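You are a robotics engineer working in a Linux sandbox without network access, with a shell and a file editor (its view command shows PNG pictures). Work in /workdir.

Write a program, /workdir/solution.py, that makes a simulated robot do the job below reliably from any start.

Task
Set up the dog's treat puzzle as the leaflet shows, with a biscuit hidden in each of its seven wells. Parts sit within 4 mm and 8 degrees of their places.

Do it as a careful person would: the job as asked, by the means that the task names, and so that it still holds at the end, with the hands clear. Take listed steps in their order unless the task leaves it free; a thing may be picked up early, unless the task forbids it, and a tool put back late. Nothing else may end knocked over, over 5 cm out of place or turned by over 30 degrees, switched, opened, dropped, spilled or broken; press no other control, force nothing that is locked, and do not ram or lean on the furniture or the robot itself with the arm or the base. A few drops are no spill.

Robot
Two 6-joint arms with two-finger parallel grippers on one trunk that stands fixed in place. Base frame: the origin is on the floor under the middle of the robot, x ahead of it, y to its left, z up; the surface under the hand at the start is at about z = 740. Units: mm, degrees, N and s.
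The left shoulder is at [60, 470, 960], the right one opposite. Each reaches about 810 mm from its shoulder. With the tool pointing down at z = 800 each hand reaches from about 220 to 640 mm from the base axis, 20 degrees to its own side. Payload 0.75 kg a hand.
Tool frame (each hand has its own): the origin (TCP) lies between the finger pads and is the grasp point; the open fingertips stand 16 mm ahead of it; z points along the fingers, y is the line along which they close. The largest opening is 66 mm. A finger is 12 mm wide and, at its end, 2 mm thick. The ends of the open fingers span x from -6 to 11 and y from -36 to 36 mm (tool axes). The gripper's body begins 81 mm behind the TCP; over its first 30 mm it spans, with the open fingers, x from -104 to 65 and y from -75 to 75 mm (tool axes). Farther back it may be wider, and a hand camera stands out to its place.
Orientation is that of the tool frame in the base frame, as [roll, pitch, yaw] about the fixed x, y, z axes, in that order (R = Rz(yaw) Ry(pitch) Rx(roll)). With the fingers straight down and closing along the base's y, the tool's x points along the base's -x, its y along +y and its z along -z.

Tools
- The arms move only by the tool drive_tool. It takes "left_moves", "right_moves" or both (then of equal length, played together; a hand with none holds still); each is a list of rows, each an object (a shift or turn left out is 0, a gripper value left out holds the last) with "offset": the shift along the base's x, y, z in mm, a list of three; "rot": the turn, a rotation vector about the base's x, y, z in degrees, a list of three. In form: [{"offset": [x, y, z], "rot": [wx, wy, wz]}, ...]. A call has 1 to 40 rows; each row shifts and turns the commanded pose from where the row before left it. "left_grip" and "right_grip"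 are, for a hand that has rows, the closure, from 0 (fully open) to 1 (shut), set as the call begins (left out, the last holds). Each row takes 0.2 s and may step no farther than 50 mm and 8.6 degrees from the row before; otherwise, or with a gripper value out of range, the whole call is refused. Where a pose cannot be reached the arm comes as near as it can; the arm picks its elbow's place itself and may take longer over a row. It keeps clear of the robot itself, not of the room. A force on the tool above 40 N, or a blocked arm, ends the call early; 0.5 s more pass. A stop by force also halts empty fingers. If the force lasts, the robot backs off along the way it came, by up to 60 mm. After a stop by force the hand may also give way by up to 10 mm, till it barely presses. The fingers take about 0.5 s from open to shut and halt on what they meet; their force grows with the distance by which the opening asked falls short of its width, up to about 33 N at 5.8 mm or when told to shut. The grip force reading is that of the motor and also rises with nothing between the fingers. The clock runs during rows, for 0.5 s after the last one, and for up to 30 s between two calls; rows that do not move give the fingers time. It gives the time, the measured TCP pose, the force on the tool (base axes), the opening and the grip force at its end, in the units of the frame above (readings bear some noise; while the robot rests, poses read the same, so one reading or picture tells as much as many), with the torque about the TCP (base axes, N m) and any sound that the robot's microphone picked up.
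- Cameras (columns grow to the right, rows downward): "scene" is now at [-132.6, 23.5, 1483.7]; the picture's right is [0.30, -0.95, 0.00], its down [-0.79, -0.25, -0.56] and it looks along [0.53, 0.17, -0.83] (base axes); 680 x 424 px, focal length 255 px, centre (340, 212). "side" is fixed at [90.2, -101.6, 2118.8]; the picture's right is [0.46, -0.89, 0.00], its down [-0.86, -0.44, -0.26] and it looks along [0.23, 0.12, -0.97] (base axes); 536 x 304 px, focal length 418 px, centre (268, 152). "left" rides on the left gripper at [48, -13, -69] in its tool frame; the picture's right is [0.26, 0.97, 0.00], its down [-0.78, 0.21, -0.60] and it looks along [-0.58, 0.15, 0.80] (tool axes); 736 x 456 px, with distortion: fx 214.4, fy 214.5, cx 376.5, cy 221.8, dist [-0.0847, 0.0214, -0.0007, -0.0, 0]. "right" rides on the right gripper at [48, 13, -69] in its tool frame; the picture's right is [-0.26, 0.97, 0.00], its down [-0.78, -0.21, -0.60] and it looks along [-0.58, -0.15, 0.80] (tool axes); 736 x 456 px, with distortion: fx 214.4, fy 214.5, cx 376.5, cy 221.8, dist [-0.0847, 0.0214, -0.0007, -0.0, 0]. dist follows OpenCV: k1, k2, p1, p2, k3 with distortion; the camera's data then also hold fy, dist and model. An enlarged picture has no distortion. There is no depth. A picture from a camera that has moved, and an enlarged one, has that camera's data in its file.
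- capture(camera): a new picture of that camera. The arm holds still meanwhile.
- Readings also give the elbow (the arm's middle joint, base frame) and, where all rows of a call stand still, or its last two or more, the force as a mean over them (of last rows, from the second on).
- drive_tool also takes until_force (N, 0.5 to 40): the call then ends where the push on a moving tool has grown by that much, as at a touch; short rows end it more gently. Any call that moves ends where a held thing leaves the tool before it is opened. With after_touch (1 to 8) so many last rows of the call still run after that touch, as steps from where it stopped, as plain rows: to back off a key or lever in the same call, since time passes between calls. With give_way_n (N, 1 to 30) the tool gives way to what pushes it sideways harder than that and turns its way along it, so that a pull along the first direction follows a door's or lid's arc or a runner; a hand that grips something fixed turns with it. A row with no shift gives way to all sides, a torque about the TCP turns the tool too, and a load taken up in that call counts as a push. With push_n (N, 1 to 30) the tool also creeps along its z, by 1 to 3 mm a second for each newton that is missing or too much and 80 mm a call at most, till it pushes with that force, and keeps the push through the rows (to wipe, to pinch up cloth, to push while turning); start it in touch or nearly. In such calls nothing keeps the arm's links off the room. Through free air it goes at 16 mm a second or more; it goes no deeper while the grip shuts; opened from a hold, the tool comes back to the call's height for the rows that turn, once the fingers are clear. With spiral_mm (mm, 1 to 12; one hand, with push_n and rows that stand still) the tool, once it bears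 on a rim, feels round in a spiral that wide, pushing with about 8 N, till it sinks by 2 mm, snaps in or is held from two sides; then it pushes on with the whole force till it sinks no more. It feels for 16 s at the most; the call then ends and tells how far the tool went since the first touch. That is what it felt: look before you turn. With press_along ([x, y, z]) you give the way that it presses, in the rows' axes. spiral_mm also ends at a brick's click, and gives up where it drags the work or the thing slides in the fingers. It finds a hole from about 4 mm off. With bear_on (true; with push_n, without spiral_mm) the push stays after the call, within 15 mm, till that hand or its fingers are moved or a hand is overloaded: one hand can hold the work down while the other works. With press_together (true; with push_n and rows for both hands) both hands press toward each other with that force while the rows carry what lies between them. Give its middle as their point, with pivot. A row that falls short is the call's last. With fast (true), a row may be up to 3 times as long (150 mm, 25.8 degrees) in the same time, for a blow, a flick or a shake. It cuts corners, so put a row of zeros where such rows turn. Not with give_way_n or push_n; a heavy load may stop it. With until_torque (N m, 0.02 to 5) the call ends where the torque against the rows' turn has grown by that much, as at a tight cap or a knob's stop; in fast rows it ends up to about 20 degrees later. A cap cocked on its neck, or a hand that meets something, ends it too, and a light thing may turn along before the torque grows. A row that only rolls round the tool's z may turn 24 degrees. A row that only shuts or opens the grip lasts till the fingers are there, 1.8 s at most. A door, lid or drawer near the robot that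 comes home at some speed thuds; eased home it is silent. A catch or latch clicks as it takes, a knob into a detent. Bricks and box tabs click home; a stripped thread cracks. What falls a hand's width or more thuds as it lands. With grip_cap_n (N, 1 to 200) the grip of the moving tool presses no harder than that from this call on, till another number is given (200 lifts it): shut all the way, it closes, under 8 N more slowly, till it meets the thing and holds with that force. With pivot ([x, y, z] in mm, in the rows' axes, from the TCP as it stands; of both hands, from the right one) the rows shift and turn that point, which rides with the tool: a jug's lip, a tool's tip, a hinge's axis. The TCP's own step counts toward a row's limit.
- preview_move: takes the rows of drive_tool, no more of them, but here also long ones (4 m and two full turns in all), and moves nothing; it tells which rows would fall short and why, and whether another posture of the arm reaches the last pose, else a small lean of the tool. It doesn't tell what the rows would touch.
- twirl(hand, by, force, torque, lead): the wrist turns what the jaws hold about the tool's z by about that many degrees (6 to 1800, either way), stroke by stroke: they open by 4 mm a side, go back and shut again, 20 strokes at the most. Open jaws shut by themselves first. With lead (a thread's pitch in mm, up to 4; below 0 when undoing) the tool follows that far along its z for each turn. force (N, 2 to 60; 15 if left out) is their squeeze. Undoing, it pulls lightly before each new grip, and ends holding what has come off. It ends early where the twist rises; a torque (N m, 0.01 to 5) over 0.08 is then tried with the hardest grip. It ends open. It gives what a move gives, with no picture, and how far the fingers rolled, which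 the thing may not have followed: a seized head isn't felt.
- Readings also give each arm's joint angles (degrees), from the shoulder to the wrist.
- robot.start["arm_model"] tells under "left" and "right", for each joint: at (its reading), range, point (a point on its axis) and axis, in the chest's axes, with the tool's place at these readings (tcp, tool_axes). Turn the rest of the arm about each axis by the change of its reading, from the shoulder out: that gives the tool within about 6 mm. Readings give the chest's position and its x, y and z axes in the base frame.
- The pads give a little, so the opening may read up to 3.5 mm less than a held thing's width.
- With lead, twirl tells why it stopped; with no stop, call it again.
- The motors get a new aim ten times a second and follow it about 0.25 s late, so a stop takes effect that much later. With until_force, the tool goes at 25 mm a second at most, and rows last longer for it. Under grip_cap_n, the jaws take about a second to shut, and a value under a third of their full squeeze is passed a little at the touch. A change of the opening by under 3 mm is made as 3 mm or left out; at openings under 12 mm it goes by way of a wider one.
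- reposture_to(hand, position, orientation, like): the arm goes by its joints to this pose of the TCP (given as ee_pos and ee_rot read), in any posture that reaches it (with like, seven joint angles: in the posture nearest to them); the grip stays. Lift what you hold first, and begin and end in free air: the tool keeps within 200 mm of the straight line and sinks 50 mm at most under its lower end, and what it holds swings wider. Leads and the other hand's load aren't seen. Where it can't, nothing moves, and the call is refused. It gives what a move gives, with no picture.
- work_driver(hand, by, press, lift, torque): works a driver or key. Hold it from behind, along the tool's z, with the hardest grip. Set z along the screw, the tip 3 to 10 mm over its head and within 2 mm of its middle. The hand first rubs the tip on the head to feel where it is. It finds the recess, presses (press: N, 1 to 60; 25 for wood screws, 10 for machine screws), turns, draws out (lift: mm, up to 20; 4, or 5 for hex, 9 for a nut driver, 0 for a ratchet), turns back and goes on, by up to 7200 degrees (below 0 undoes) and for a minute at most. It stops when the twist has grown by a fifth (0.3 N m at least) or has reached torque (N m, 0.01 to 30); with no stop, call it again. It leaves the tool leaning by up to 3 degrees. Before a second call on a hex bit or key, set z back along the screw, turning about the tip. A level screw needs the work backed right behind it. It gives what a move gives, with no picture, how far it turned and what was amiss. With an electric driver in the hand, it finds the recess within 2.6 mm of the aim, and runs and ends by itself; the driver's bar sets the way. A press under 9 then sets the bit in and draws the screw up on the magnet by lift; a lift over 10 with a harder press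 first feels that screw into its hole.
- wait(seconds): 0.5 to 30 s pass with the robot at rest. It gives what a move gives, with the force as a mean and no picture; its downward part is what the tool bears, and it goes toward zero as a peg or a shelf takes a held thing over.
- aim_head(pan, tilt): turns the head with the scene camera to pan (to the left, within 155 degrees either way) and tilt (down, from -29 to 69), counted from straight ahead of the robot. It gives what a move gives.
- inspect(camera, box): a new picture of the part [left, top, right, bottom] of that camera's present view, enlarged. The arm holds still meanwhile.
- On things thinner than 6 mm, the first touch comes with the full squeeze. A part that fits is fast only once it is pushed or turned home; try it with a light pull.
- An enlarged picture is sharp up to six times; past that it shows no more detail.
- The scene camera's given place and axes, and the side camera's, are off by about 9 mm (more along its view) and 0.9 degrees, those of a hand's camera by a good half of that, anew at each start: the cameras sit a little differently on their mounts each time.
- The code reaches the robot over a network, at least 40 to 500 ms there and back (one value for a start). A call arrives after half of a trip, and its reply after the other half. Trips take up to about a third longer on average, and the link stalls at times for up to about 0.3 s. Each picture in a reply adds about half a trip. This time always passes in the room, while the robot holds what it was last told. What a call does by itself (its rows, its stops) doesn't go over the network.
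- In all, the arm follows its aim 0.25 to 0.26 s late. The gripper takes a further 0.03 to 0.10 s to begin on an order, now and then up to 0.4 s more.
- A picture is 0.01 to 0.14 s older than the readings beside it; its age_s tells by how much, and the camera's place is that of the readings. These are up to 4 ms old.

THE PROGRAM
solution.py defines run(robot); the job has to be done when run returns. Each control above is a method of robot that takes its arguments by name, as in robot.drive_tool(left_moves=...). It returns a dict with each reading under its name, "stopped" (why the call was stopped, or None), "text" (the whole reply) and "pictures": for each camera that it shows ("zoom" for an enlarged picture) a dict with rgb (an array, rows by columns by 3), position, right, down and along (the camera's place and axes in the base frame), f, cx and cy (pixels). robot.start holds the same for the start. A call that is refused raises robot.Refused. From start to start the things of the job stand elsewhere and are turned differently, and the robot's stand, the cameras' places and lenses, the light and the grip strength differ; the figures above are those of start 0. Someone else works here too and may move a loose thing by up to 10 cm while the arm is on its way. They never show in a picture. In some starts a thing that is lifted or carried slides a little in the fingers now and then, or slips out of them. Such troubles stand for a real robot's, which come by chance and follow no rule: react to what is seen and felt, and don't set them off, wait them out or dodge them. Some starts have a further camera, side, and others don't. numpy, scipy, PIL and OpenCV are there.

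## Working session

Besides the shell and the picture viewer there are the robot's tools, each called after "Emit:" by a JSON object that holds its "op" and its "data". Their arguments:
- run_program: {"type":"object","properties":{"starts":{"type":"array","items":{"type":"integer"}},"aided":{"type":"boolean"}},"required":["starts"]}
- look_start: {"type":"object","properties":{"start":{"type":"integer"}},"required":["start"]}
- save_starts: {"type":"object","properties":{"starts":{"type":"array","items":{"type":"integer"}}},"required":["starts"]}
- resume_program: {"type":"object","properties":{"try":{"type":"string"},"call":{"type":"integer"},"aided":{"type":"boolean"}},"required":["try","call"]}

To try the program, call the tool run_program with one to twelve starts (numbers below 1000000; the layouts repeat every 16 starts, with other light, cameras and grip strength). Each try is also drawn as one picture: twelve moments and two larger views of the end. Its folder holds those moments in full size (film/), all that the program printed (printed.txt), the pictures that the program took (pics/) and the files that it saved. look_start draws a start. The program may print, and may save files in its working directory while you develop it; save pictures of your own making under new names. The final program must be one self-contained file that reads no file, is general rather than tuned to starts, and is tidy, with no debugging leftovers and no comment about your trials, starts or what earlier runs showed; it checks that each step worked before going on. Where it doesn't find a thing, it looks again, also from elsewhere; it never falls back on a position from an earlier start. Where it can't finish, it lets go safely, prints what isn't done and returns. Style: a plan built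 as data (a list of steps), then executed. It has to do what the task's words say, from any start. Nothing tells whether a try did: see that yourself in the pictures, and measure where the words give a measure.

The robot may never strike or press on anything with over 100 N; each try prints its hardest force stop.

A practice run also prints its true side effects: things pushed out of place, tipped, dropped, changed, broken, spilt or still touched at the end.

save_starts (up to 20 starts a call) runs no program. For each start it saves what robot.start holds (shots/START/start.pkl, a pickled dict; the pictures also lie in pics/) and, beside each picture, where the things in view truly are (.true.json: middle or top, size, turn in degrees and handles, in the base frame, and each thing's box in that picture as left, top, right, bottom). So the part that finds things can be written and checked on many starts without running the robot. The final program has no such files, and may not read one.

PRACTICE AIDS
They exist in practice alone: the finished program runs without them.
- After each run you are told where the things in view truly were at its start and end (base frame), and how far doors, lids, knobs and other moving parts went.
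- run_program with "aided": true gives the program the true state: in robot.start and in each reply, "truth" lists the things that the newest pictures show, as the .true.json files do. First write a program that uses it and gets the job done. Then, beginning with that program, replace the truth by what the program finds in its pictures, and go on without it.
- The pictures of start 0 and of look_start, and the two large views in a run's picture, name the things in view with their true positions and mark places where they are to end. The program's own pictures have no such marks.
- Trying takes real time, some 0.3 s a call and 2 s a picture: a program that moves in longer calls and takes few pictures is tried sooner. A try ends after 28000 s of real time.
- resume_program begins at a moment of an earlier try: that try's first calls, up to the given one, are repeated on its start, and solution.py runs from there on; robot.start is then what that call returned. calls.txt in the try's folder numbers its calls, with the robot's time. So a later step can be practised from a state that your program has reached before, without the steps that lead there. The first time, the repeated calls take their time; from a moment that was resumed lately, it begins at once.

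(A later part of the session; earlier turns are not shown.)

Emit:
{"op": "run_program", "data": {"starts": [128,129,130,131,132,133,134,135,136,137,138,139]}}

```text
start 128: the program ran to its end; ended at 910 s after 357 calls; force stops 0; side effects: none; picture: runs/035_start128/film.png
truly, at the start (base frame, mm): dog puzzle board middle [458.0, -20.0, 759.0], turned -89.0 degrees; round dog biscuit middle [302.0, -101.0, 747.0], turned 102.0 degrees; round dog biscuit middle [527.0, -290.0, 754.0], turned -160.0 degrees; round dog biscuit middle [297.0, -40.0, 747.0], turned -101.0 degrees; round dog biscuit middle [456.0, -317.0, 754.0], turned -144.0 degrees; round dog biscuit middle [402.0, -280.0, 754.0], turned 90.0 degrees; round dog biscuit middle [337.0, -145.0, 747.0], turned -177.0 degrees; round dog biscuit middle [418.0, -236.0, 754.0], turned 137.0 degrees; blue sliding cover middle [296.0, 189.0, 759.0], turned 117.0 degrees; red sliding cover middle [586.0, 297.0, 759.0], turned -25.0 degrees; yellow sliding cover middle [298.0, 96.0, 753.0], turned 115.0 degrees; bone stop block middle [440.0, 300.0, 761.0], turned -91.0 degrees; green hiding cup middle [597.0, 100.0, 762.0], turned -91.0 degrees; orange hiding cup middle [360.0, 446.0, 762.0], turned -4.0 degrees; orange hiding cup middle [601.0, -141.0, 762.0], turned -91.0 degrees; green hiding cup middle [280.0, -264.0, 762.0], turned 30.0 degrees
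truly, at the end (base frame, mm): dog puzzle board middle [458.0, -20.0, 759.0], turned -89.0 degrees; round dog biscuit middle [413.0, 61.0, 757.0], turned 163.0 degrees; round dog biscuit middle [503.0, 11.0, 757.0], turned -109.0 degrees; round dog biscuit middle [502.0, 77.0, 757.0], turned -72.0 degrees; round dog biscuit middle [414.0, -49.0, 757.0], turned -155.0 degrees; round dog biscuit middle [504.0, -116.0, 757.0], turned 101.0 degrees; round dog biscuit middle [503.0, -53.0, 757.0], turned -176.0 degrees; blue sliding cover middle [413.0, 61.0, 781.0], turned 91.0 degrees; red sliding cover middle [414.0, 8.0, 781.0], turned -89.0 degrees; yellow sliding cover middle [415.0, -45.0, 781.0], turned 91.0 degrees; bone stop block middle [415.0, -101.0, 782.0], turned 91.0 degrees; green hiding cup middle [502.0, 77.0, 790.0], turned -91.0 degrees; orange hiding cup middle [505.0, -52.0, 790.0], turned -74.0 degrees; orange hiding cup middle [503.0, 12.0, 790.0], turned -69.0 degrees; green hiding cup middle [505.0, -116.0, 790.0], turned 26.0 degrees; biscuit mat middle [440.0, -280.0, 743.0], turned -90.0 degrees

start 129: the program ran to its end; ended at 899 s after 361 calls; force stops 0; side effects: none; picture: runs/035_start129/film.png
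truly, at the start (base frame, mm): dog puzzle board middle [440.0, -57.0, 759.0], turned -89.0 degrees; round dog biscuit middle [458.0, -371.0, 754.0], turned -20.0 degrees; round dog biscuit middle [299.0, -487.0, 747.0], turned -125.0 degrees; round dog biscuit middle [507.0, -354.0, 754.0], turned -65.0 degrees; round dog biscuit middle [308.0, -174.0, 747.0], turned 131.0 degrees; round dog biscuit middle [402.0, -330.0, 754.0], turned 90.0 degrees; round dog biscuit middle [549.0, -520.0, 747.0], turned 124.0 degrees; round dog biscuit middle [293.0, -399.0, 747.0], turned 166.0 degrees; blue sliding cover middle [289.0, 274.0, 758.0], turned 89.0 degrees; red sliding cover middle [658.0, 337.0, 753.0], turned -134.0 degrees; yellow sliding cover middle [415.0, 144.0, 760.0], turned 136.0 degrees; bone stop block middle [502.0, 234.0, 761.0], turned -112.0 degrees; green hiding cup middle [699.0, 221.0, 762.0], turned -46.0 degrees; orange hiding cup middle [282.0, 59.0, 762.0], turned -97.0 degrees; orange hiding cup middle [375.0, -238.0, 769.0], turned -119.0 degrees; green hiding cup middle [632.0, -421.0, 762.0], turned -127.0 degrees
truly, at the end (base frame, mm): dog puzzle board middle [440.0, -57.0, 759.0], turned -89.0 degrees; round dog biscuit middle [485.0, -25.0, 757.0], turned 53.0 degrees; round dog biscuit middle [486.0, -88.0, 757.0], turned -84.0 degrees; round dog biscuit middle [394.0, 22.0, 757.0], turned -66.0 degrees; round dog biscuit middle [395.0, -32.0, 757.0], turned 92.0 degrees; round dog biscuit middle [399.0, -86.0, 757.0], turned 62.0 degrees; round dog biscuit middle [484.0, 40.0, 757.0], turned -138.0 degrees; round dog biscuit middle [488.0, -152.0, 757.0], turned -144.0 degrees; blue sliding cover middle [394.0, 24.0, 781.0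], turned 91.0 degrees; red sliding cover middle [396.0, -29.0, 781.0], turned 91.0 degrees; yellow sliding cover middle [398.0, -82.0, 781.0], turned 91.0 degrees; bone stop block middle [398.0, -139.0, 782.0], turned 91.0 degrees; green hiding cup middle [484.0, 41.0, 790.0], turned -85.0 degrees; orange hiding cup middle [484.0, -23.0, 790.0], turned -122.0 degrees; orange hiding cup middle [486.0, -89.0, 790.0], turned -117.0 degrees; green hiding cup middle [487.0, -152.0, 790.0], turned -85.0 degrees

start 130: the program ran to its end; ended at 1004 s after 387 calls; force stops 0; side effects: none; picture: runs/035_start130/film.png
truly, at the start (base frame, mm): dog puzzle board middle [444.0, 6.0, 759.0], turned -90.0 degrees; round dog biscuit middle [558.0, -169.0, 751.0], turned 157.0 degrees; round dog biscuit middle [473.0, -332.0, 754.0], turned -152.0 degrees; round dog biscuit middle [406.0, -470.0, 747.0], turned 121.0 degrees; round dog biscuit middle [527.0, -236.0, 754.0], turned 84.0 degrees; round dog biscuit middle [402.0, -280.0, 754.0], turned 90.0 degrees; round dog biscuit middle [290.0, -432.0, 747.0], turned -110.0 degrees; round dog biscuit middle [307.0, -80.0, 747.0], turned 148.0 degrees; blue sliding cover middle [304.0, 90.0, 753.0], turned 13.0 degrees; red sliding cover middle [530.0, 278.0, 760.0], turned 44.0 degrees; yellow sliding cover middle [344.0, 244.0, 760.0], turned -170.0 degrees; bone stop block middle [375.0, 369.0, 758.0], turned 66.0 degrees; green hiding cup middle [711.0, 240.0, 762.0], turned 35.0 degrees; orange hiding cup middle [560.0, 383.0, 762.0], turned 41.0 degrees; orange hiding cup middle [702.0, -342.0, 762.0], turned -113.0 degrees; green hiding cup middle [282.0, -177.0, 762.0], turned -68.0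 degrees
truly, at the end (base frame, mm): dog puzzle board middle [444.0, 6.0, 759.0], turned -90.0 degrees; round dog biscuit middle [401.0, 87.0, 757.0], turned 134.0 degrees; round dog biscuit middle [401.0, -22.0, 757.0], turned -163.0 degrees; round dog biscuit middle [490.0, -27.0, 757.0], turned -110.0 degrees; round dog biscuit middle [489.0, 38.0, 757.0], turned 133.0 degrees; round dog biscuit middle [400.0, 34.0, 757.0], turned 19.0 degrees; round dog biscuit middle [492.0, -91.0, 757.0], turned -173.0 degrees; round dog biscuit middle [488.0, 103.0, 757.0], turned 174.0 degrees; blue sliding cover middle [401.0, 88.0, 781.0], turned -90.0 degrees; red sliding cover middle [400.0, 35.0, 781.0], turned 90.0 degrees; yellow sliding cover middle [401.0, -18.0, 781.0], turned 90.0 degrees; bone stop block middle [402.0, -75.0, 782.0], turned -90.0 degrees; green hiding cup middle [491.0, -89.0, 790.0], turned 8.0 degrees; orange hiding cup middle [489.0, 40.0, 790.0], turned 0.0 degrees; orange hiding cup middle [491.0, -26.0, 790.0], turned -73.0 degrees; green hiding cup middle [489.0, 103.0, 790.0], turned -36.0 degrees
Setback: the arm fell short

start 131: the program ran to its end; ended at 947 s after 363 calls; force stops 0; side effects: none; picture: runs/035_start131/film.png
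truly, at the start (base frame, mm): dog puzzle board middle [450.0, -10.0, 759.0], turned -90.0 degrees; round dog biscuit middle [340.0, -455.0, 747.0], turned 177.0 degrees; round dog biscuit middle [416.0, -213.0, 754.0], turned -108.0 degrees; round dog biscuit middle [269.0, -188.0, 747.0], turned 57.0 degrees; round dog biscuit middle [443.0, -391.0, 751.0], turned 70.0 degrees; round dog biscuit middle [402.0, -280.0, 754.0], turned 90.0 degrees; round dog biscuit middle [746.0, -461.0, 747.0], turned -108.0 degrees; round dog biscuit middle [526.0, -372.0, 754.0], turned 35.0 degrees; blue sliding cover middle [691.0, 418.0, 753.0], turned 65.0 degrees; red sliding cover middle [490.0, 162.0, 760.0], turned -93.0 degrees; yellow sliding cover middle [309.0, 94.0, 753.0], turned 135.0 degrees; bone stop block middle [682.0, 270.0, 754.0], turned -125.0 degrees; green hiding cup middle [445.0, 454.0, 762.0], turned 18.0 degrees; orange hiding cup middle [337.0, 175.0, 769.0], turned -177.0 degrees; orange hiding cup middle [472.0, -274.0, 769.0], turned -119.0 degrees; green hiding cup middle [618.0, -79.0, 762.0], turned -6.0 degrees
truly, at the end (base frame, mm): dog puzzle board middle [450.0, -10.0, 759.0], turned -90.0 degrees; round dog biscuit middle [406.0, -38.0, 757.0], turned -161.0 degrees; round dog biscuit middle [406.0, 17.0, 757.0], turned -46.0 degrees; round dog biscuit middle [495.0, -42.0, 757.0], turned 162.0 degrees; round dog biscuit middle [495.0, 87.0, 757.0], turned 70.0 degrees; round dog biscuit middle [497.0, -106.0, 757.0], turned -15.0 degrees; round dog biscuit middle [406.0, 70.0, 757.0], turned 32.0 degrees; blue sliding cover middle [406.0, 72.0, 781.0], turned 90.0 degrees; red sliding cover middle [406.0, 19.0, 781.0], turned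 -90.0 degrees; yellow sliding cover middle [407.0, -34.0, 781.0], turned 90.0 degrees; bone stop block middle [406.0, -91.0, 782.0], turned 90.0 degrees; green hiding cup middle [495.0, 86.0, 790.0], turned -26.0 degrees; orange hiding cup middle [495.0, 23.0, 790.0], turned -148.0 degrees; orange hiding cup middle [495.0, -42.0, 790.0], turned -110.0 degrees; green hiding cup middle [495.0, -106.0, 790.0], turned 25.0 degrees; biscuit mat middle [440.0, -280.0, 743.0], turned -90.0 degrees
Setback: stopped in row 11 (left hand): the held thing left the tool; the commanded pose is now the measured one

start 132: the program ran to its end; ended at 1117 s after 389 calls; force stops 0; side effects: none; picture: runs/035_start132/film.png
truly, at the start (base frame, mm): dog puzzle board middle [561.0, -120.0, 759.0], turned -91.0 degrees; round dog biscuit middle [456.0, -577.0, 747.0], turned 113.0 degrees; round dog biscuit middle [631.0, -626.0, 747.0], turned -8.0 degrees; round dog biscuit middle [446.0, -357.0, 754.0], turned -34.0 degrees; round dog biscuit middle [408.0, -163.0, 747.0], turned -165.0 degrees; round dog biscuit middle [502.0, -380.0, 754.0], turned 90.0 degrees; round dog biscuit middle [648.0, -286.0, 754.0], turned 116.0 degrees; round dog biscuit middle [474.0, -488.0, 752.0], turned 84.0 degrees; blue sliding cover middle [725.0, 202.0, 753.0], turned 13.0 degrees; red sliding cover middle [587.0, 82.0, 760.0], turned -3.0 degrees; yellow sliding cover middle [421.0, 98.0, 760.0], turned 29.0 degrees; bone stop block middle [540.0, 195.0, 761.0], turned -90.0 degrees; green hiding cup middle [624.0, 310.0, 762.0], turned 159.0 degrees; orange hiding cup middle [479.0, 321.0, 762.0], turned 21.0 degrees; orange hiding cup middle [385.0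, -350.0, 762.0], turned 89.0 degrees; green hiding cup middle [655.0, -458.0, 769.0], turned -61.0 degrees
truly, at the end (base frame, mm): dog puzzle board middle [561.0, -120.0, 759.0], turned -91.0 degrees; round dog biscuit middle [606.0, -154.0, 757.0], turned 112.0 degrees; round dog biscuit middle [518.0, -39.0, 757.0], turned 30.0 degrees; round dog biscuit middle [605.0, -217.0, 757.0], turned -15.0 degrees; round dog biscuit middle [518.0, -93.0, 757.0], turned 165.0 degrees; round dog biscuit middle [518.0, -148.0, 757.0], turned 87.0 degrees; round dog biscuit middle [609.0, -26.0, 757.0], turned 113.0 degrees; round dog biscuit middle [607.0, -89.0, 757.0], turned -168.0 degrees; blue sliding cover middle [519.0, -38.0, 781.0], turned -91.0 degrees; red sliding cover middle [518.0, -91.0, 781.0], turned -91.0 degrees; yellow sliding cover middle [519.0, -144.0, 781.0], turned 89.0 degrees; bone stop block middle [516.0, -200.0, 782.0], turned 89.0 degrees; green hiding cup middle [606.0, -218.0, 790.0], turned 106.0 degrees; orange hiding cup middle [606.0, -153.0, 790.0], turned -28.0 degrees; orange hiding cup middle [607.0, -89.0, 790.0], turned 176.0 degrees; green hiding cup middle [608.0, -26.0, 790.0], turned 9.0 degrees

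start 133: the program ran to its end; ended at 948 s after 364 calls; force stops 0; side effects: none; picture: runs/035_start133/film.png
truly, at the start (base frame, mm): dog puzzle board middle [500.0, 90.0, 759.0], turned -90.0 degrees; round dog biscuit middle [592.0, -189.0, 754.0], turned 67.0 degrees; round dog biscuit middle [394.0, -401.0, 747.0], turned 98.0 degrees; round dog biscuit middle [492.0, -126.0, 754.0], turned 92.0 degrees; round dog biscuit middle [401.0, -92.0, 754.0], turned -165.0 degrees; round dog biscuit middle [452.0, -180.0, 754.0], turned 90.0 degrees; round dog biscuit middle [570.0, -133.0, 754.0], turned 62.0 degrees; round dog biscuit middle [342.0, -21.0, 747.0], turned -18.0 degrees; blue sliding cover middle [668.0, 268.0, 753.0], turned 98.0 degrees; red sliding cover middle [564.0, 295.0, 760.0], turned -28.0 degrees; yellow sliding cover middle [360.0, 58.0, 753.0], turned -27.0 degrees; bone stop block middle [583.0, 473.0, 758.0], turned 82.0 degrees; green hiding cup middle [389.0, 529.0, 762.0], turned -150.0 degrees; orange hiding cup middle [351.0, 172.0, 762.0], turned -58.0 degrees; orange hiding cup middle [478.0, -354.0, 762.0], turned -61.0 degrees; green hiding cup middle [719.0, -382.0, 762.0], turned -75.0 degrees
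truly, at the end (base frame, mm): dog puzzle board middle [500.0, 90.0, 759.0], turned -90.0 degrees; round dog biscuit middle [456.0, 62.0, 757.0], turned 49.0 degrees; round dog biscuit middle [545.0, 123.0, 757.0], turned 140.0 degrees; round dog biscuit middle [456.0, 117.0, 757.0], turned 94.0 degrees; round dog biscuit middle [455.0, 171.0, 757.0], turned -102.0 degrees; round dog biscuit middle [546.0, -6.0, 757.0], turned 92.0 degrees; round dog biscuit middle [545.0, 187.0, 757.0], turned 11.0 degrees; blue sliding cover middle [458.0, 171.0, 781.0], turned 90.0 degrees; red sliding cover middle [458.0, 118.0, 781.0], turned -90.0 degrees; yellow sliding cover middle [458.0, 65.0, 781.0], turned -90.0 degrees; bone stop block middle [456.0, 11.0, 782.0], turned 90.0 degrees; green hiding cup middle [545.0, 186.0, 790.0], turned 169.0 degrees; orange hiding cup middle [545.0, 123.0, 790.0], turned -58.0 degrees; orange hiding cup middle [545.0, 59.0, 790.0], turned -22.0 degrees; green hiding cup middle [547.0, -6.0, 790.0], turned -45.0 degrees; cover mat middle [484.0, 357.0, 743.0], turned -89.0 degrees

start 134: the program ran to its end; ended at 918 s after 375 calls; force stops 0; side effects: none; picture: runs/035_start134/film.png
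truly, at the start (base frame, mm): dog puzzle board middle [474.0, -20.0, 759.0], turned -86.0 degrees; round dog biscuit middle [329.0, -375.0, 754.0], turned 59.0 degrees; round dog biscuit middle [605.0, -498.0, 747.0], turned 166.0 degrees; round dog biscuit middle [336.0, -467.0, 747.0], turned -31.0 degrees; round dog biscuit middle [324.0, -83.0, 747.0], turned 8.0 degrees; round dog biscuit middle [402.0, -280.0, 754.0], turned 90.0 degrees; round dog biscuit middle [275.0, -392.0, 747.0], turned 76.0 degrees; round dog biscuit middle [533.0, -477.0, 747.0], turned 98.0 degrees; blue sliding cover middle [318.0, 432.0, 753.0], turned 76.0 degrees; red sliding cover middle [319.0, 73.0, 753.0], turned -9.0 degrees; yellow sliding cover middle [350.0, 174.0, 760.0], turned -67.0 degrees; bone stop block middle [542.0, 254.0, 761.0], turned 129.0 degrees; green hiding cup middle [682.0, 462.0, 762.0], turned 116.0 degrees; orange hiding cup middle [441.0, 209.0, 769.0], turned -115.0 degrees; orange hiding cup middle [332.0, -298.0, 769.0], turned -24.0 degrees; green hiding cup middle [461.0, -227.0, 769.0], turned 16.0 degrees
truly, at the end (base frame, mm): dog puzzle board middle [474.0, -20.0, 759.0], turned -86.0 degrees; round dog biscuit middle [432.0, -50.0, 757.0], turned 61.0 degrees; round dog biscuit middle [424.0, 59.0, 757.0], turned -140.0 degrees; round dog biscuit middle [522.0, -49.0, 757.0], turned -77.0 degrees; round dog biscuit middle [512.0, 79.0, 757.0], turned 22.0 degrees; round dog biscuit middle [428.0, 3.0, 757.0], turned 103.0 degrees; round dog biscuit middle [526.0, -111.0, 757.0], turned -20.0 degrees; round dog biscuit middle [517.0, 15.0, 757.0], turned -164.0 degrees; blue sliding cover middle [424.0, 59.0, 781.0], turned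 94.0 degrees; red sliding cover middle [428.0, 6.0, 781.0], turned -86.0 degrees; yellow sliding cover middle [434.0, -47.0, 781.0], turned -86.0 degrees; bone stop block middle [437.0, -103.0, 782.0], turned -86.0 degrees; green hiding cup middle [513.0, 79.0, 790.0], turned 79.0 degrees; orange hiding cup middle [517.0, 16.0, 790.0], turned -173.0 degrees; orange hiding cup middle [522.0, -49.0, 790.0], turned 51.0 degrees; green hiding cup middle [527.0, -113.0, 790.0], turned 20.0 degrees

start 135: the program ran to its end; ended at 917 s after 374 calls; force stops 0; side effects: none; picture: runs/035_start135/film.png
truly, at the start (base frame, mm): dog puzzle board middle [439.0, -5.0, 759.0], turned -97.0 degrees; round dog biscuit middle [283.0, -202.0, 747.0], turned -122.0 degrees; round dog biscuit middle [289.0, -37.0, 747.0], turned 57.0 degrees; round dog biscuit middle [579.0, -186.0, 751.0], turned -159.0 degrees; round dog biscuit middle [562.0, -337.0, 754.0], turned 34.0 degrees; round dog biscuit middle [402.0, -280.0, 754.0], turned 90.0 degrees; round dog biscuit middle [296.0, -101.0, 747.0], turned -88.0 degrees; round dog biscuit middle [487.0, -507.0, 747.0], turned 160.0 degrees; blue sliding cover middle [440.0, 205.0, 760.0], turned -90.0 degrees; red sliding cover middle [380.0, 469.0, 753.0], turned 88.0 degrees; yellow sliding cover middle [522.0, 215.0, 760.0], turned 78.0 degrees; bone stop block middle [440.0, 295.0, 761.0], turned -90.0 degrees; green hiding cup middle [705.0, 231.0, 762.0], turned -3.0 degrees; orange hiding cup middle [597.0, 53.0, 762.0], turned -75.0 degrees; orange hiding cup middle [341.0, -431.0, 762.0], turned 58.0 degrees; green hiding cup middle [585.0, -83.0, 762.0], turned -9.0 degrees
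truly, at the end (base frame, mm): dog puzzle board middle [439.0, -6.0, 759.0], turned -97.0 degrees; round dog biscuit middle [495.0, 84.0, 757.0], turned 90.0 degrees; round dog biscuit middle [473.0, -108.0, 757.0], turned -119.0 degrees; round dog biscuit middle [487.0, 20.0, 757.0], turned 74.0 degrees; round dog biscuit middle [392.0, -27.0, 757.0], turned 62.0 degrees; round dog biscuit middle [407.0, 80.0, 757.0], turned -20.0 degrees; round dog biscuit middle [398.0, 26.0, 757.0], turned -177.0 degrees; blue sliding cover middle [407.0, 81.0, 781.0], turned -97.0 degrees; red sliding cover middle [399.0, 27.0, 781.0], turned 83.0 degrees; yellow sliding cover middle [392.0, -26.0, 781.0], turned 83.0 degrees; bone stop block middle [386.0, -81.0, 782.0], turned 83.0 degrees; green hiding cup middle [473.0, -107.0, 790.0], turned -90.0 degrees; orange hiding cup middle [480.0, -43.0, 790.0], turned -94.0 degrees; orange hiding cup middle [489.0, 20.0, 790.0], turned -178.0 degrees; green hiding cup middle [496.0, 84.0, 790.0], turned -19.0 degrees; biscuit mat middle [440.0, -280.0, 743.0], turned -90.0 degrees
Setback: the board is not where it was

start 136: the program ran to its end; ended at 833 s after 359 calls; force stops 0; side effects: none; picture: runs/035_start136/film.png
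truly, at the start (base frame, mm): dog puzzle board middle [450.0, -10.0, 759.0], turned -90.0 degrees; round dog biscuit middle [393.0, -462.0, 747.0], turned -167.0 degrees; round dog biscuit middle [306.0, -39.0, 747.0], turned -2.0 degrees; round dog biscuit middle [285.0, -249.0, 747.0], turned -138.0 degrees; round dog biscuit middle [597.0, -501.0, 747.0], turned 177.0 degrees; round dog biscuit middle [402.0, -280.0, 754.0], turned 90.0 degrees; round dog biscuit middle [669.0, -330.0, 747.0], turned -38.0 degrees; round dog biscuit middle [314.0, -89.0, 747.0], turned -179.0 degrees; blue sliding cover middle [485.0, 234.0, 760.0], turned 74.0 degrees; red sliding cover middle [338.0, 206.0, 760.0], turned 76.0 degrees; yellow sliding cover middle [304.0, 89.0, 753.0], turned -19.0 degrees; bone stop block middle [455.0, 504.0, 754.0], turned -96.0 degrees; green hiding cup middle [589.0, 57.0, 762.0], turned -119.0 degrees; orange hiding cup middle [593.0, -70.0, 762.0], turned -101.0 degrees; orange hiding cup middle [477.0, -322.0, 769.0], turned 3.0 degrees; green hiding cup middle [523.0, -216.0, 769.0], turned 155.0 degrees
truly, at the end (base frame, mm): dog puzzle board middle [450.0, -10.0, 759.0], turned -90.0 degrees; round dog biscuit middle [495.0, -43.0, 757.0], turned 163.0 degrees; round dog biscuit middle [494.0, 86.0, 757.0], turned 18.0 degrees; round dog biscuit middle [495.0, -107.0, 757.0], turned -109.0 degrees; round dog biscuit middle [406.0, 16.0, 757.0], turned -165.0 degrees; round dog biscuit middle [495.0, 21.0, 757.0], turned 1.0 degrees; round dog biscuit middle [406.0, 72.0, 757.0], turned -121.0 degrees; blue sliding cover middle [406.0, 72.0, 781.0], turned 90.0 degrees; red sliding cover middle [406.0, 17.0, 781.0], turned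 90.0 degrees; yellow sliding cover middle [407.0, -36.0, 781.0], turned -90.0 degrees; bone stop block middle [406.0, -92.0, 782.0], turned 90.0 degrees; green hiding cup middle [495.0, 87.0, 790.0], turned -100.0 degrees; orange hiding cup middle [495.0, 22.0, 790.0], turned -90.0 degrees; orange hiding cup middle [495.0, -42.0, 790.0], turned 23.0 degrees; green hiding cup middle [495.0, -107.0, 790.0], turned -138.0 degrees; biscuit mat middle [440.0, -280.0, 743.0], turned -90.0 degrees
Setback: the green cup is not where it was

start 137: the program ran to its end; ended at 897 s after 373 calls; force stops 0; side effects: none; picture: runs/035_start137/film.png
truly, at the start (base frame, mm): dog puzzle board middle [450.0, -10.0, 759.0], turned -90.0 degrees; round dog biscuit middle [311.0, -122.0, 747.0], turned 156.0 degrees; round dog biscuit middle [491.0, -265.0, 754.0], turned 147.0 degrees; round dog biscuit middle [612.0, -189.0, 747.0], turned -6.0 degrees; round dog biscuit middle [284.0, -252.0, 747.0], turned -63.0 degrees; round dog biscuit middle [404.0, -291.0, 754.0], turned 90.0 degrees; round dog biscuit middle [431.0, -342.0, 754.0], turned 72.0 degrees; round dog biscuit middle [576.0, -71.0, 747.0], turned -153.0 degrees; blue sliding cover middle [421.0, 189.0, 760.0], turned -88.0 degrees; red sliding cover middle [457.0, 390.0, 753.0], turned 14.0 degrees; yellow sliding cover middle [315.0, -56.0, 753.0], turned -6.0 degrees; bone stop block middle [337.0, 425.0, 754.0], turned 86.0 degrees; green hiding cup middle [528.0, 320.0, 769.0], turned 102.0 degrees; orange hiding cup middle [276.0, 252.0, 768.0], turned 169.0 degrees; orange hiding cup middle [572.0, -460.0, 762.0], turned 26.0 degrees; green hiding cup middle [707.0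, -286.0, 762.0], turned -21.0 degrees
truly, at the end (base frame, mm): dog puzzle board middle [455.0, -40.0, 759.0], turned -90.0 degrees; round dog biscuit middle [501.0, 57.0, 757.0], turned -175.0 degrees; round dog biscuit middle [500.0, -8.0, 757.0], turned 134.0 degrees; round dog biscuit middle [412.0, 40.0, 757.0], turned -29.0 degrees; round dog biscuit middle [500.0, -73.0, 757.0], turned -22.0 degrees; round dog biscuit middle [412.0, -14.0, 757.0], turned 66.0 degrees; round dog biscuit middle [411.0, -68.0, 757.0], turned 63.0 degrees; round dog biscuit middle [500.0, -137.0, 757.0], turned -152.0 degrees; blue sliding cover middle [411.0, 42.0, 781.0], turned -90.0 degrees; red sliding cover middle [411.0, -11.0, 781.0], turned -90.0 degrees; yellow sliding cover middle [413.0, -64.0, 781.0], turned -90.0 degrees; bone stop block middle [411.0, -122.0, 782.0], turned -90.0 degrees; green hiding cup middle [501.0, 56.0, 790.0], turned 83.0 degrees; orange hiding cup middle [501.0, -72.0, 790.0], turned 143.0 degrees; orange hiding cup middle [501.0, -8.0, 790.0], turned 63.0 degrees; green hiding cup middle [501.0, -136.0, 790.0], turned 21.0 degrees

start 138: the program ran to its end; ended at 1181 s after 480 calls; force stops 0; side effects: none; picture: runs/035_start138/film.png
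truly, at the start (base frame, mm): dog puzzle board middle [453.0, -7.0, 759.0], turned -91.0 degrees; round dog biscuit middle [386.0, -531.0, 747.0], turned 127.0 degrees; round dog biscuit middle [311.0, -120.0, 747.0], turned -136.0 degrees; round dog biscuit middle [704.0, -335.0, 747.0], turned 165.0 degrees; round dog biscuit middle [499.0, -241.0, 754.0], turned -175.0 degrees; round dog biscuit middle [404.0, -278.0, 754.0], turned 88.0 degrees; round dog biscuit middle [580.0, -197.0, 752.0], turned -145.0 degrees; round dog biscuit middle [542.0, -261.0, 754.0], turned 66.0 degrees; blue sliding cover middle [664.0, 307.0, 753.0], turned -42.0 degrees; red sliding cover middle [483.0, 201.0, 760.0], turned -10.0 degrees; yellow sliding cover middle [298.0, 324.0, 759.0], turned -21.0 degrees; bone stop block middle [484.0, 308.0, 761.0], turned -136.0 degrees; green hiding cup middle [388.0, 406.0, 762.0], turned -169.0 degrees; orange hiding cup middle [557.0, 177.0, 769.0], turned 139.0 degrees; orange hiding cup middle [281.0, -342.0, 762.0], turned -153.0 degrees; green hiding cup middle [511.0, -548.0, 762.0], turned 137.0 degrees
truly, at the end (base frame, mm): dog puzzle board middle [452.0, -7.0, 759.0], turned -91.0 degrees; round dog biscuit middle [500.0, 89.0, 757.0], turned -104.0 degrees; round dog biscuit middle [496.0, -40.0, 757.0], turned -136.0 degrees; round dog biscuit middle [498.0, 23.0, 757.0], turned 162.0 degrees; round dog biscuit middle [409.0, 20.0, 757.0], turned 54.0 degrees; round dog biscuit middle [497.0, -105.0, 757.0], turned -54.0 degrees; round dog biscuit middle [411.0, 75.0, 757.0], turned 116.0 degrees; blue sliding cover middle [412.0, 76.0, 781.0], turned -91.0 degrees; red sliding cover middle [409.0, 23.0, 781.0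], turned -91.0 degrees; yellow sliding cover middle [409.0, -30.0, 781.0], turned -91.0 degrees; bone stop block middle [408.0, -88.0, 782.0], turned 89.0 degrees; green hiding cup middle [500.0, 88.0, 790.0], turned 159.0 degrees; orange hiding cup middle [498.0, 25.0, 790.0], turned 116.0 degrees; orange hiding cup middle [497.0, -40.0, 790.0], turned -56.0 degrees; green hiding cup middle [496.0, -103.0, 790.0], turned 128.0 degrees; biscuit mat middle [441.0, -279.0, 743.0], turned -92.0 degrees
Setback: stopped in row 28 (right hand): the held thing left the tool; the commanded pose is now the measured one
Setback: the green cup is not where it was
Setback: the green cup is not where it was
Setback: the green cup is not where it was
Setback: the green cup is not where it was
Setback: the green cup is not where it was

start 139: the program ran to its end; ended at 832 s after 349 calls; force stops 0; side effects: none; picture: runs/035_start139/film.png
truly, at the start (base frame, mm): dog puzzle board middle [439.0, 31.0, 759.0], turned -86.0 degrees; round dog biscuit middle [504.0, -295.0, 754.0], turned 162.0 degrees; round dog biscuit middle [270.0, -184.0, 747.0], turned 65.0 degrees; round dog biscuit middle [595.0, -92.0, 747.0], turned -16.0 degrees; round dog biscuit middle [289.0, -285.0, 747.0], turned 63.0 degrees; round dog biscuit middle [402.0, -230.0, 754.0], turned 90.0 degrees; round dog biscuit middle [293.0, -74.0, 747.0], turned 64.0 degrees; round dog biscuit middle [475.0, -220.0, 754.0], turned -87.0 degrees; blue sliding cover middle [400.0, 276.0, 760.0], turned 115.0 degrees; red sliding cover middle [454.0, 491.0, 753.0], turned 104.0 degrees; yellow sliding cover middle [315.0, 214.0, 760.0], turned 82.0 degrees; bone stop block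 middle [297.0, 356.0, 760.0], turned 149.0 degrees; green hiding cup middle [628.0, 491.0, 762.0], turned -28.0 degrees; orange hiding cup middle [707.0, 385.0, 762.0], turned -108.0 degrees; orange hiding cup middle [443.0, -159.0, 769.0], turned -148.0 degrees; green hiding cup middle [630.0, -509.0, 762.0], turned 153.0 degrees
truly, at the end (base frame, mm): dog puzzle board middle [439.0, 30.0, 759.0], turned -86.0 degrees; round dog biscuit middle [487.0, 1.0, 757.0], turned -10.0 degrees; round dog biscuit middle [390.0, 109.0, 757.0], turned -39.0 degrees; round dog biscuit middle [491.0, -63.0, 757.0], turned -157.0 degrees; round dog biscuit middle [397.0, -1.0, 757.0], turned 74.0 degrees; round dog biscuit middle [478.0, 129.0, 757.0], turned 103.0 degrees; blue sliding cover middle [392.0, 109.0, 781.0], turned 94.0 degrees; red sliding cover middle [395.0, 56.0, 781.0], turned 94.0 degrees; yellow sliding cover middle [397.0, 1.0, 781.0], turned 94.0 degrees; bone stop block middle [402.0, -54.0, 782.0], turned -87.0 degrees; green hiding cup middle [479.0, 130.0, 790.0], turned -65.0 degrees; orange hiding cup middle [483.0, 66.0, 790.0], turned -127.0 degrees; orange hiding cup middle [487.0, 0.0, 790.0], turned -146.0 degrees; green hiding cup middle [491.0, -63.0, 790.0], turned -162.0 degrees; cover mat middle [440.0, 300.0, 743.0], turned -90.0 degrees; biscuit mat middle [440.0, -230.0, 743.0], turned -90.0 degrees
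```

```bash
cd /workdir; cat dev/strip.py; cat dev/measure.py; ls runs/035_start128; ls runs/035_start128/pics | wc -l; ls runs/035_start128/pics | head -20; ls runs/035_start128/film
```

```text
"""strip.py RUN n1 n2 ... (picture numbers) or RUN a-b:step -> pics/m1.png"""
import sys,glob,os,cv2,numpy as np
ims=[]
for a in sys.argv[1:]:
    if 'start' in a: fs=sorted(glob.glob(f'/workdir/runs/{a}/pics/*.png')); continue
    if '-' in a:
        r,_,st=a.partition(':'); lo,hi=map(int,r.split('-')); sel=[f for f in fs if lo<=int(os.path.basename(f).split('_')[0])<=hi][::int(st or 1)]
    else: sel=[min(fs,key=lambda f:abs(int(os.path.basename(f).split('_')[0])-int(a)))]
    for f in sel:
        im=cv2.imread(f); im=im if 'zoom' in f or 'scene' in f else im[20:330,130:630]
        im=cv2.resize(im,(320,200),interpolation=cv2.INTER_AREA); cv2.putText(im,os.path.basename(f)[:-4],(4,14),0,.5,(0,255,255),1); ims.append(im)
ims+=[ims[0]*0]*(-len(ims)%4)
cv2.imwrite('/workdir/pics/m1.png',np.vstack([np.hstack(ims[k:k+4]) for k in range(0,len(ims),4)]))
import numpy as np
# start: board(x,y,yaw) | blue red yellow bone (x,y,yaw) | four cups (x,y)
D={100:"561 -120 -91|519 -38 -91 518 -91 -91 519 -144 -91 516 -201 89|606 -216 607 -153 609 -89 609 -26",
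101:"500 90 -90|458 172 90 458 119 -90 458 66 -90 456 10 90|545 186 545 123 546 58 546 -6",
102:"474 -19 -86|424 59 94 429 6 -86 434 -47 -86 436 -104 -86|513 80 517 16 522 -48 527 -113",
103:"439 -5 -97|407 82 -97 399 29 83 392 -23 83 386 -81 83|472 -106 480 -42 488 20 496 84",
104:"450 -10 -90|406 72 90 406 19 90 408 -34 -90 406 -91 90|495 86 496 21 496 -42 496 -107",
105:"450 -10 -90|408 72 -90 406 19 -90 408 -34 -90 406 -92 -90|496 86 496 22 496 -43 496 -107",
106:"452 -6 -91|412 77 -91 409 24 -91 409 -29 -91 407 -87 88|501 88 498 25 497 -39 495 -104",
107:"439 31 -86|391 110 94 395 57 94 397 4 94 401 -52 -86|478 131 482 67 486 2 491 -62",
108:"502 33 -90|460 115 90 460 62 90 458 9 -90 458 -48 90|547 129 548 65 547 0 548 -64",
109:"474 -13 -83|421 63 -83 427 11 -83 435 -42 -83 440 -98 97|508 88 516 25 524 -39 531 -103",
110:"446 11 -90|405 93 -90 403 40 -90 402 -13 -90 403 -70 90|492 107 492 43 492 -22 491 -86",
111:"450 -110 -90|407 -29 92 407 -83 90 406 -136 -90 406 -190 90|495 -206 496 -79 495 -143 496 -14",
112:"458 -20 -89|413 61 91 414 8 -89 416 -45 91 415 -102 91|503 77 505 -52 503 12 504 -116",
113:"440 -57 -89|394 24 91 396 -29 91 398 -82 91 398 -140 91|482 40 484 -25 487 -87 488 -153",
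114:"444 6 -90|401 88 -90 400 35 90 402 -18 90 402 -75 -90|491 -89 490 40 490 -25 489 104",
115:"450 -10 -90|406 71 90 406 18 -90 407 -35 90 407 -91 90|496 87 497 22 496 -43 495 -107"}
for s,t in D.items():
    b,tr,c=[np.array(p.split(),float) for p in t.split('|')]; a=np.radians(b[2]); R=np.array([[np.cos(a),-np.sin(a)],[np.sin(a),np.cos(a)]])
    tr=tr.reshape(4,3); e=np.linalg.norm((tr[:,:2]-b[:2])@R-[(u,-43) for u in(-81,-27,27,81)],axis=1)
    cu=(c.reshape(4,2)-b[:2])@R; cu=cu[np.argsort(cu[:,0])]; ec=np.linalg.norm(cu-[(u,46) for u in(-96,-32,32,96)],axis=1)
    print(s,'track',e.round(1),'turn',np.abs((tr[:,2]-b[2]+90)%180-90).max(),'cups',ec.max().round(1))
calls.txt
film
film.png
pics
printed.txt
solution.py
242
000_left.json
000_left.png
000_right.json
000_right.png
000_scene.json
000_scene.png
000_side.json
000_side.png
005_scene.json
005_scene.png
006_zoom.json
006_zoom.png
008_scene.json
008_scene.png
009_zoom.json
009_zoom.png
010_zoom.json
010_zoom.png
011_zoom.json
011_zoom.png
00_0s.png
01_33s.png
02_64s.png
03_110s.png
04_167s.png
05_216s.png
06_305s.png
07_379s.png
08_532s.png
09_745s.png
10_828s.png
11_910s.png
```

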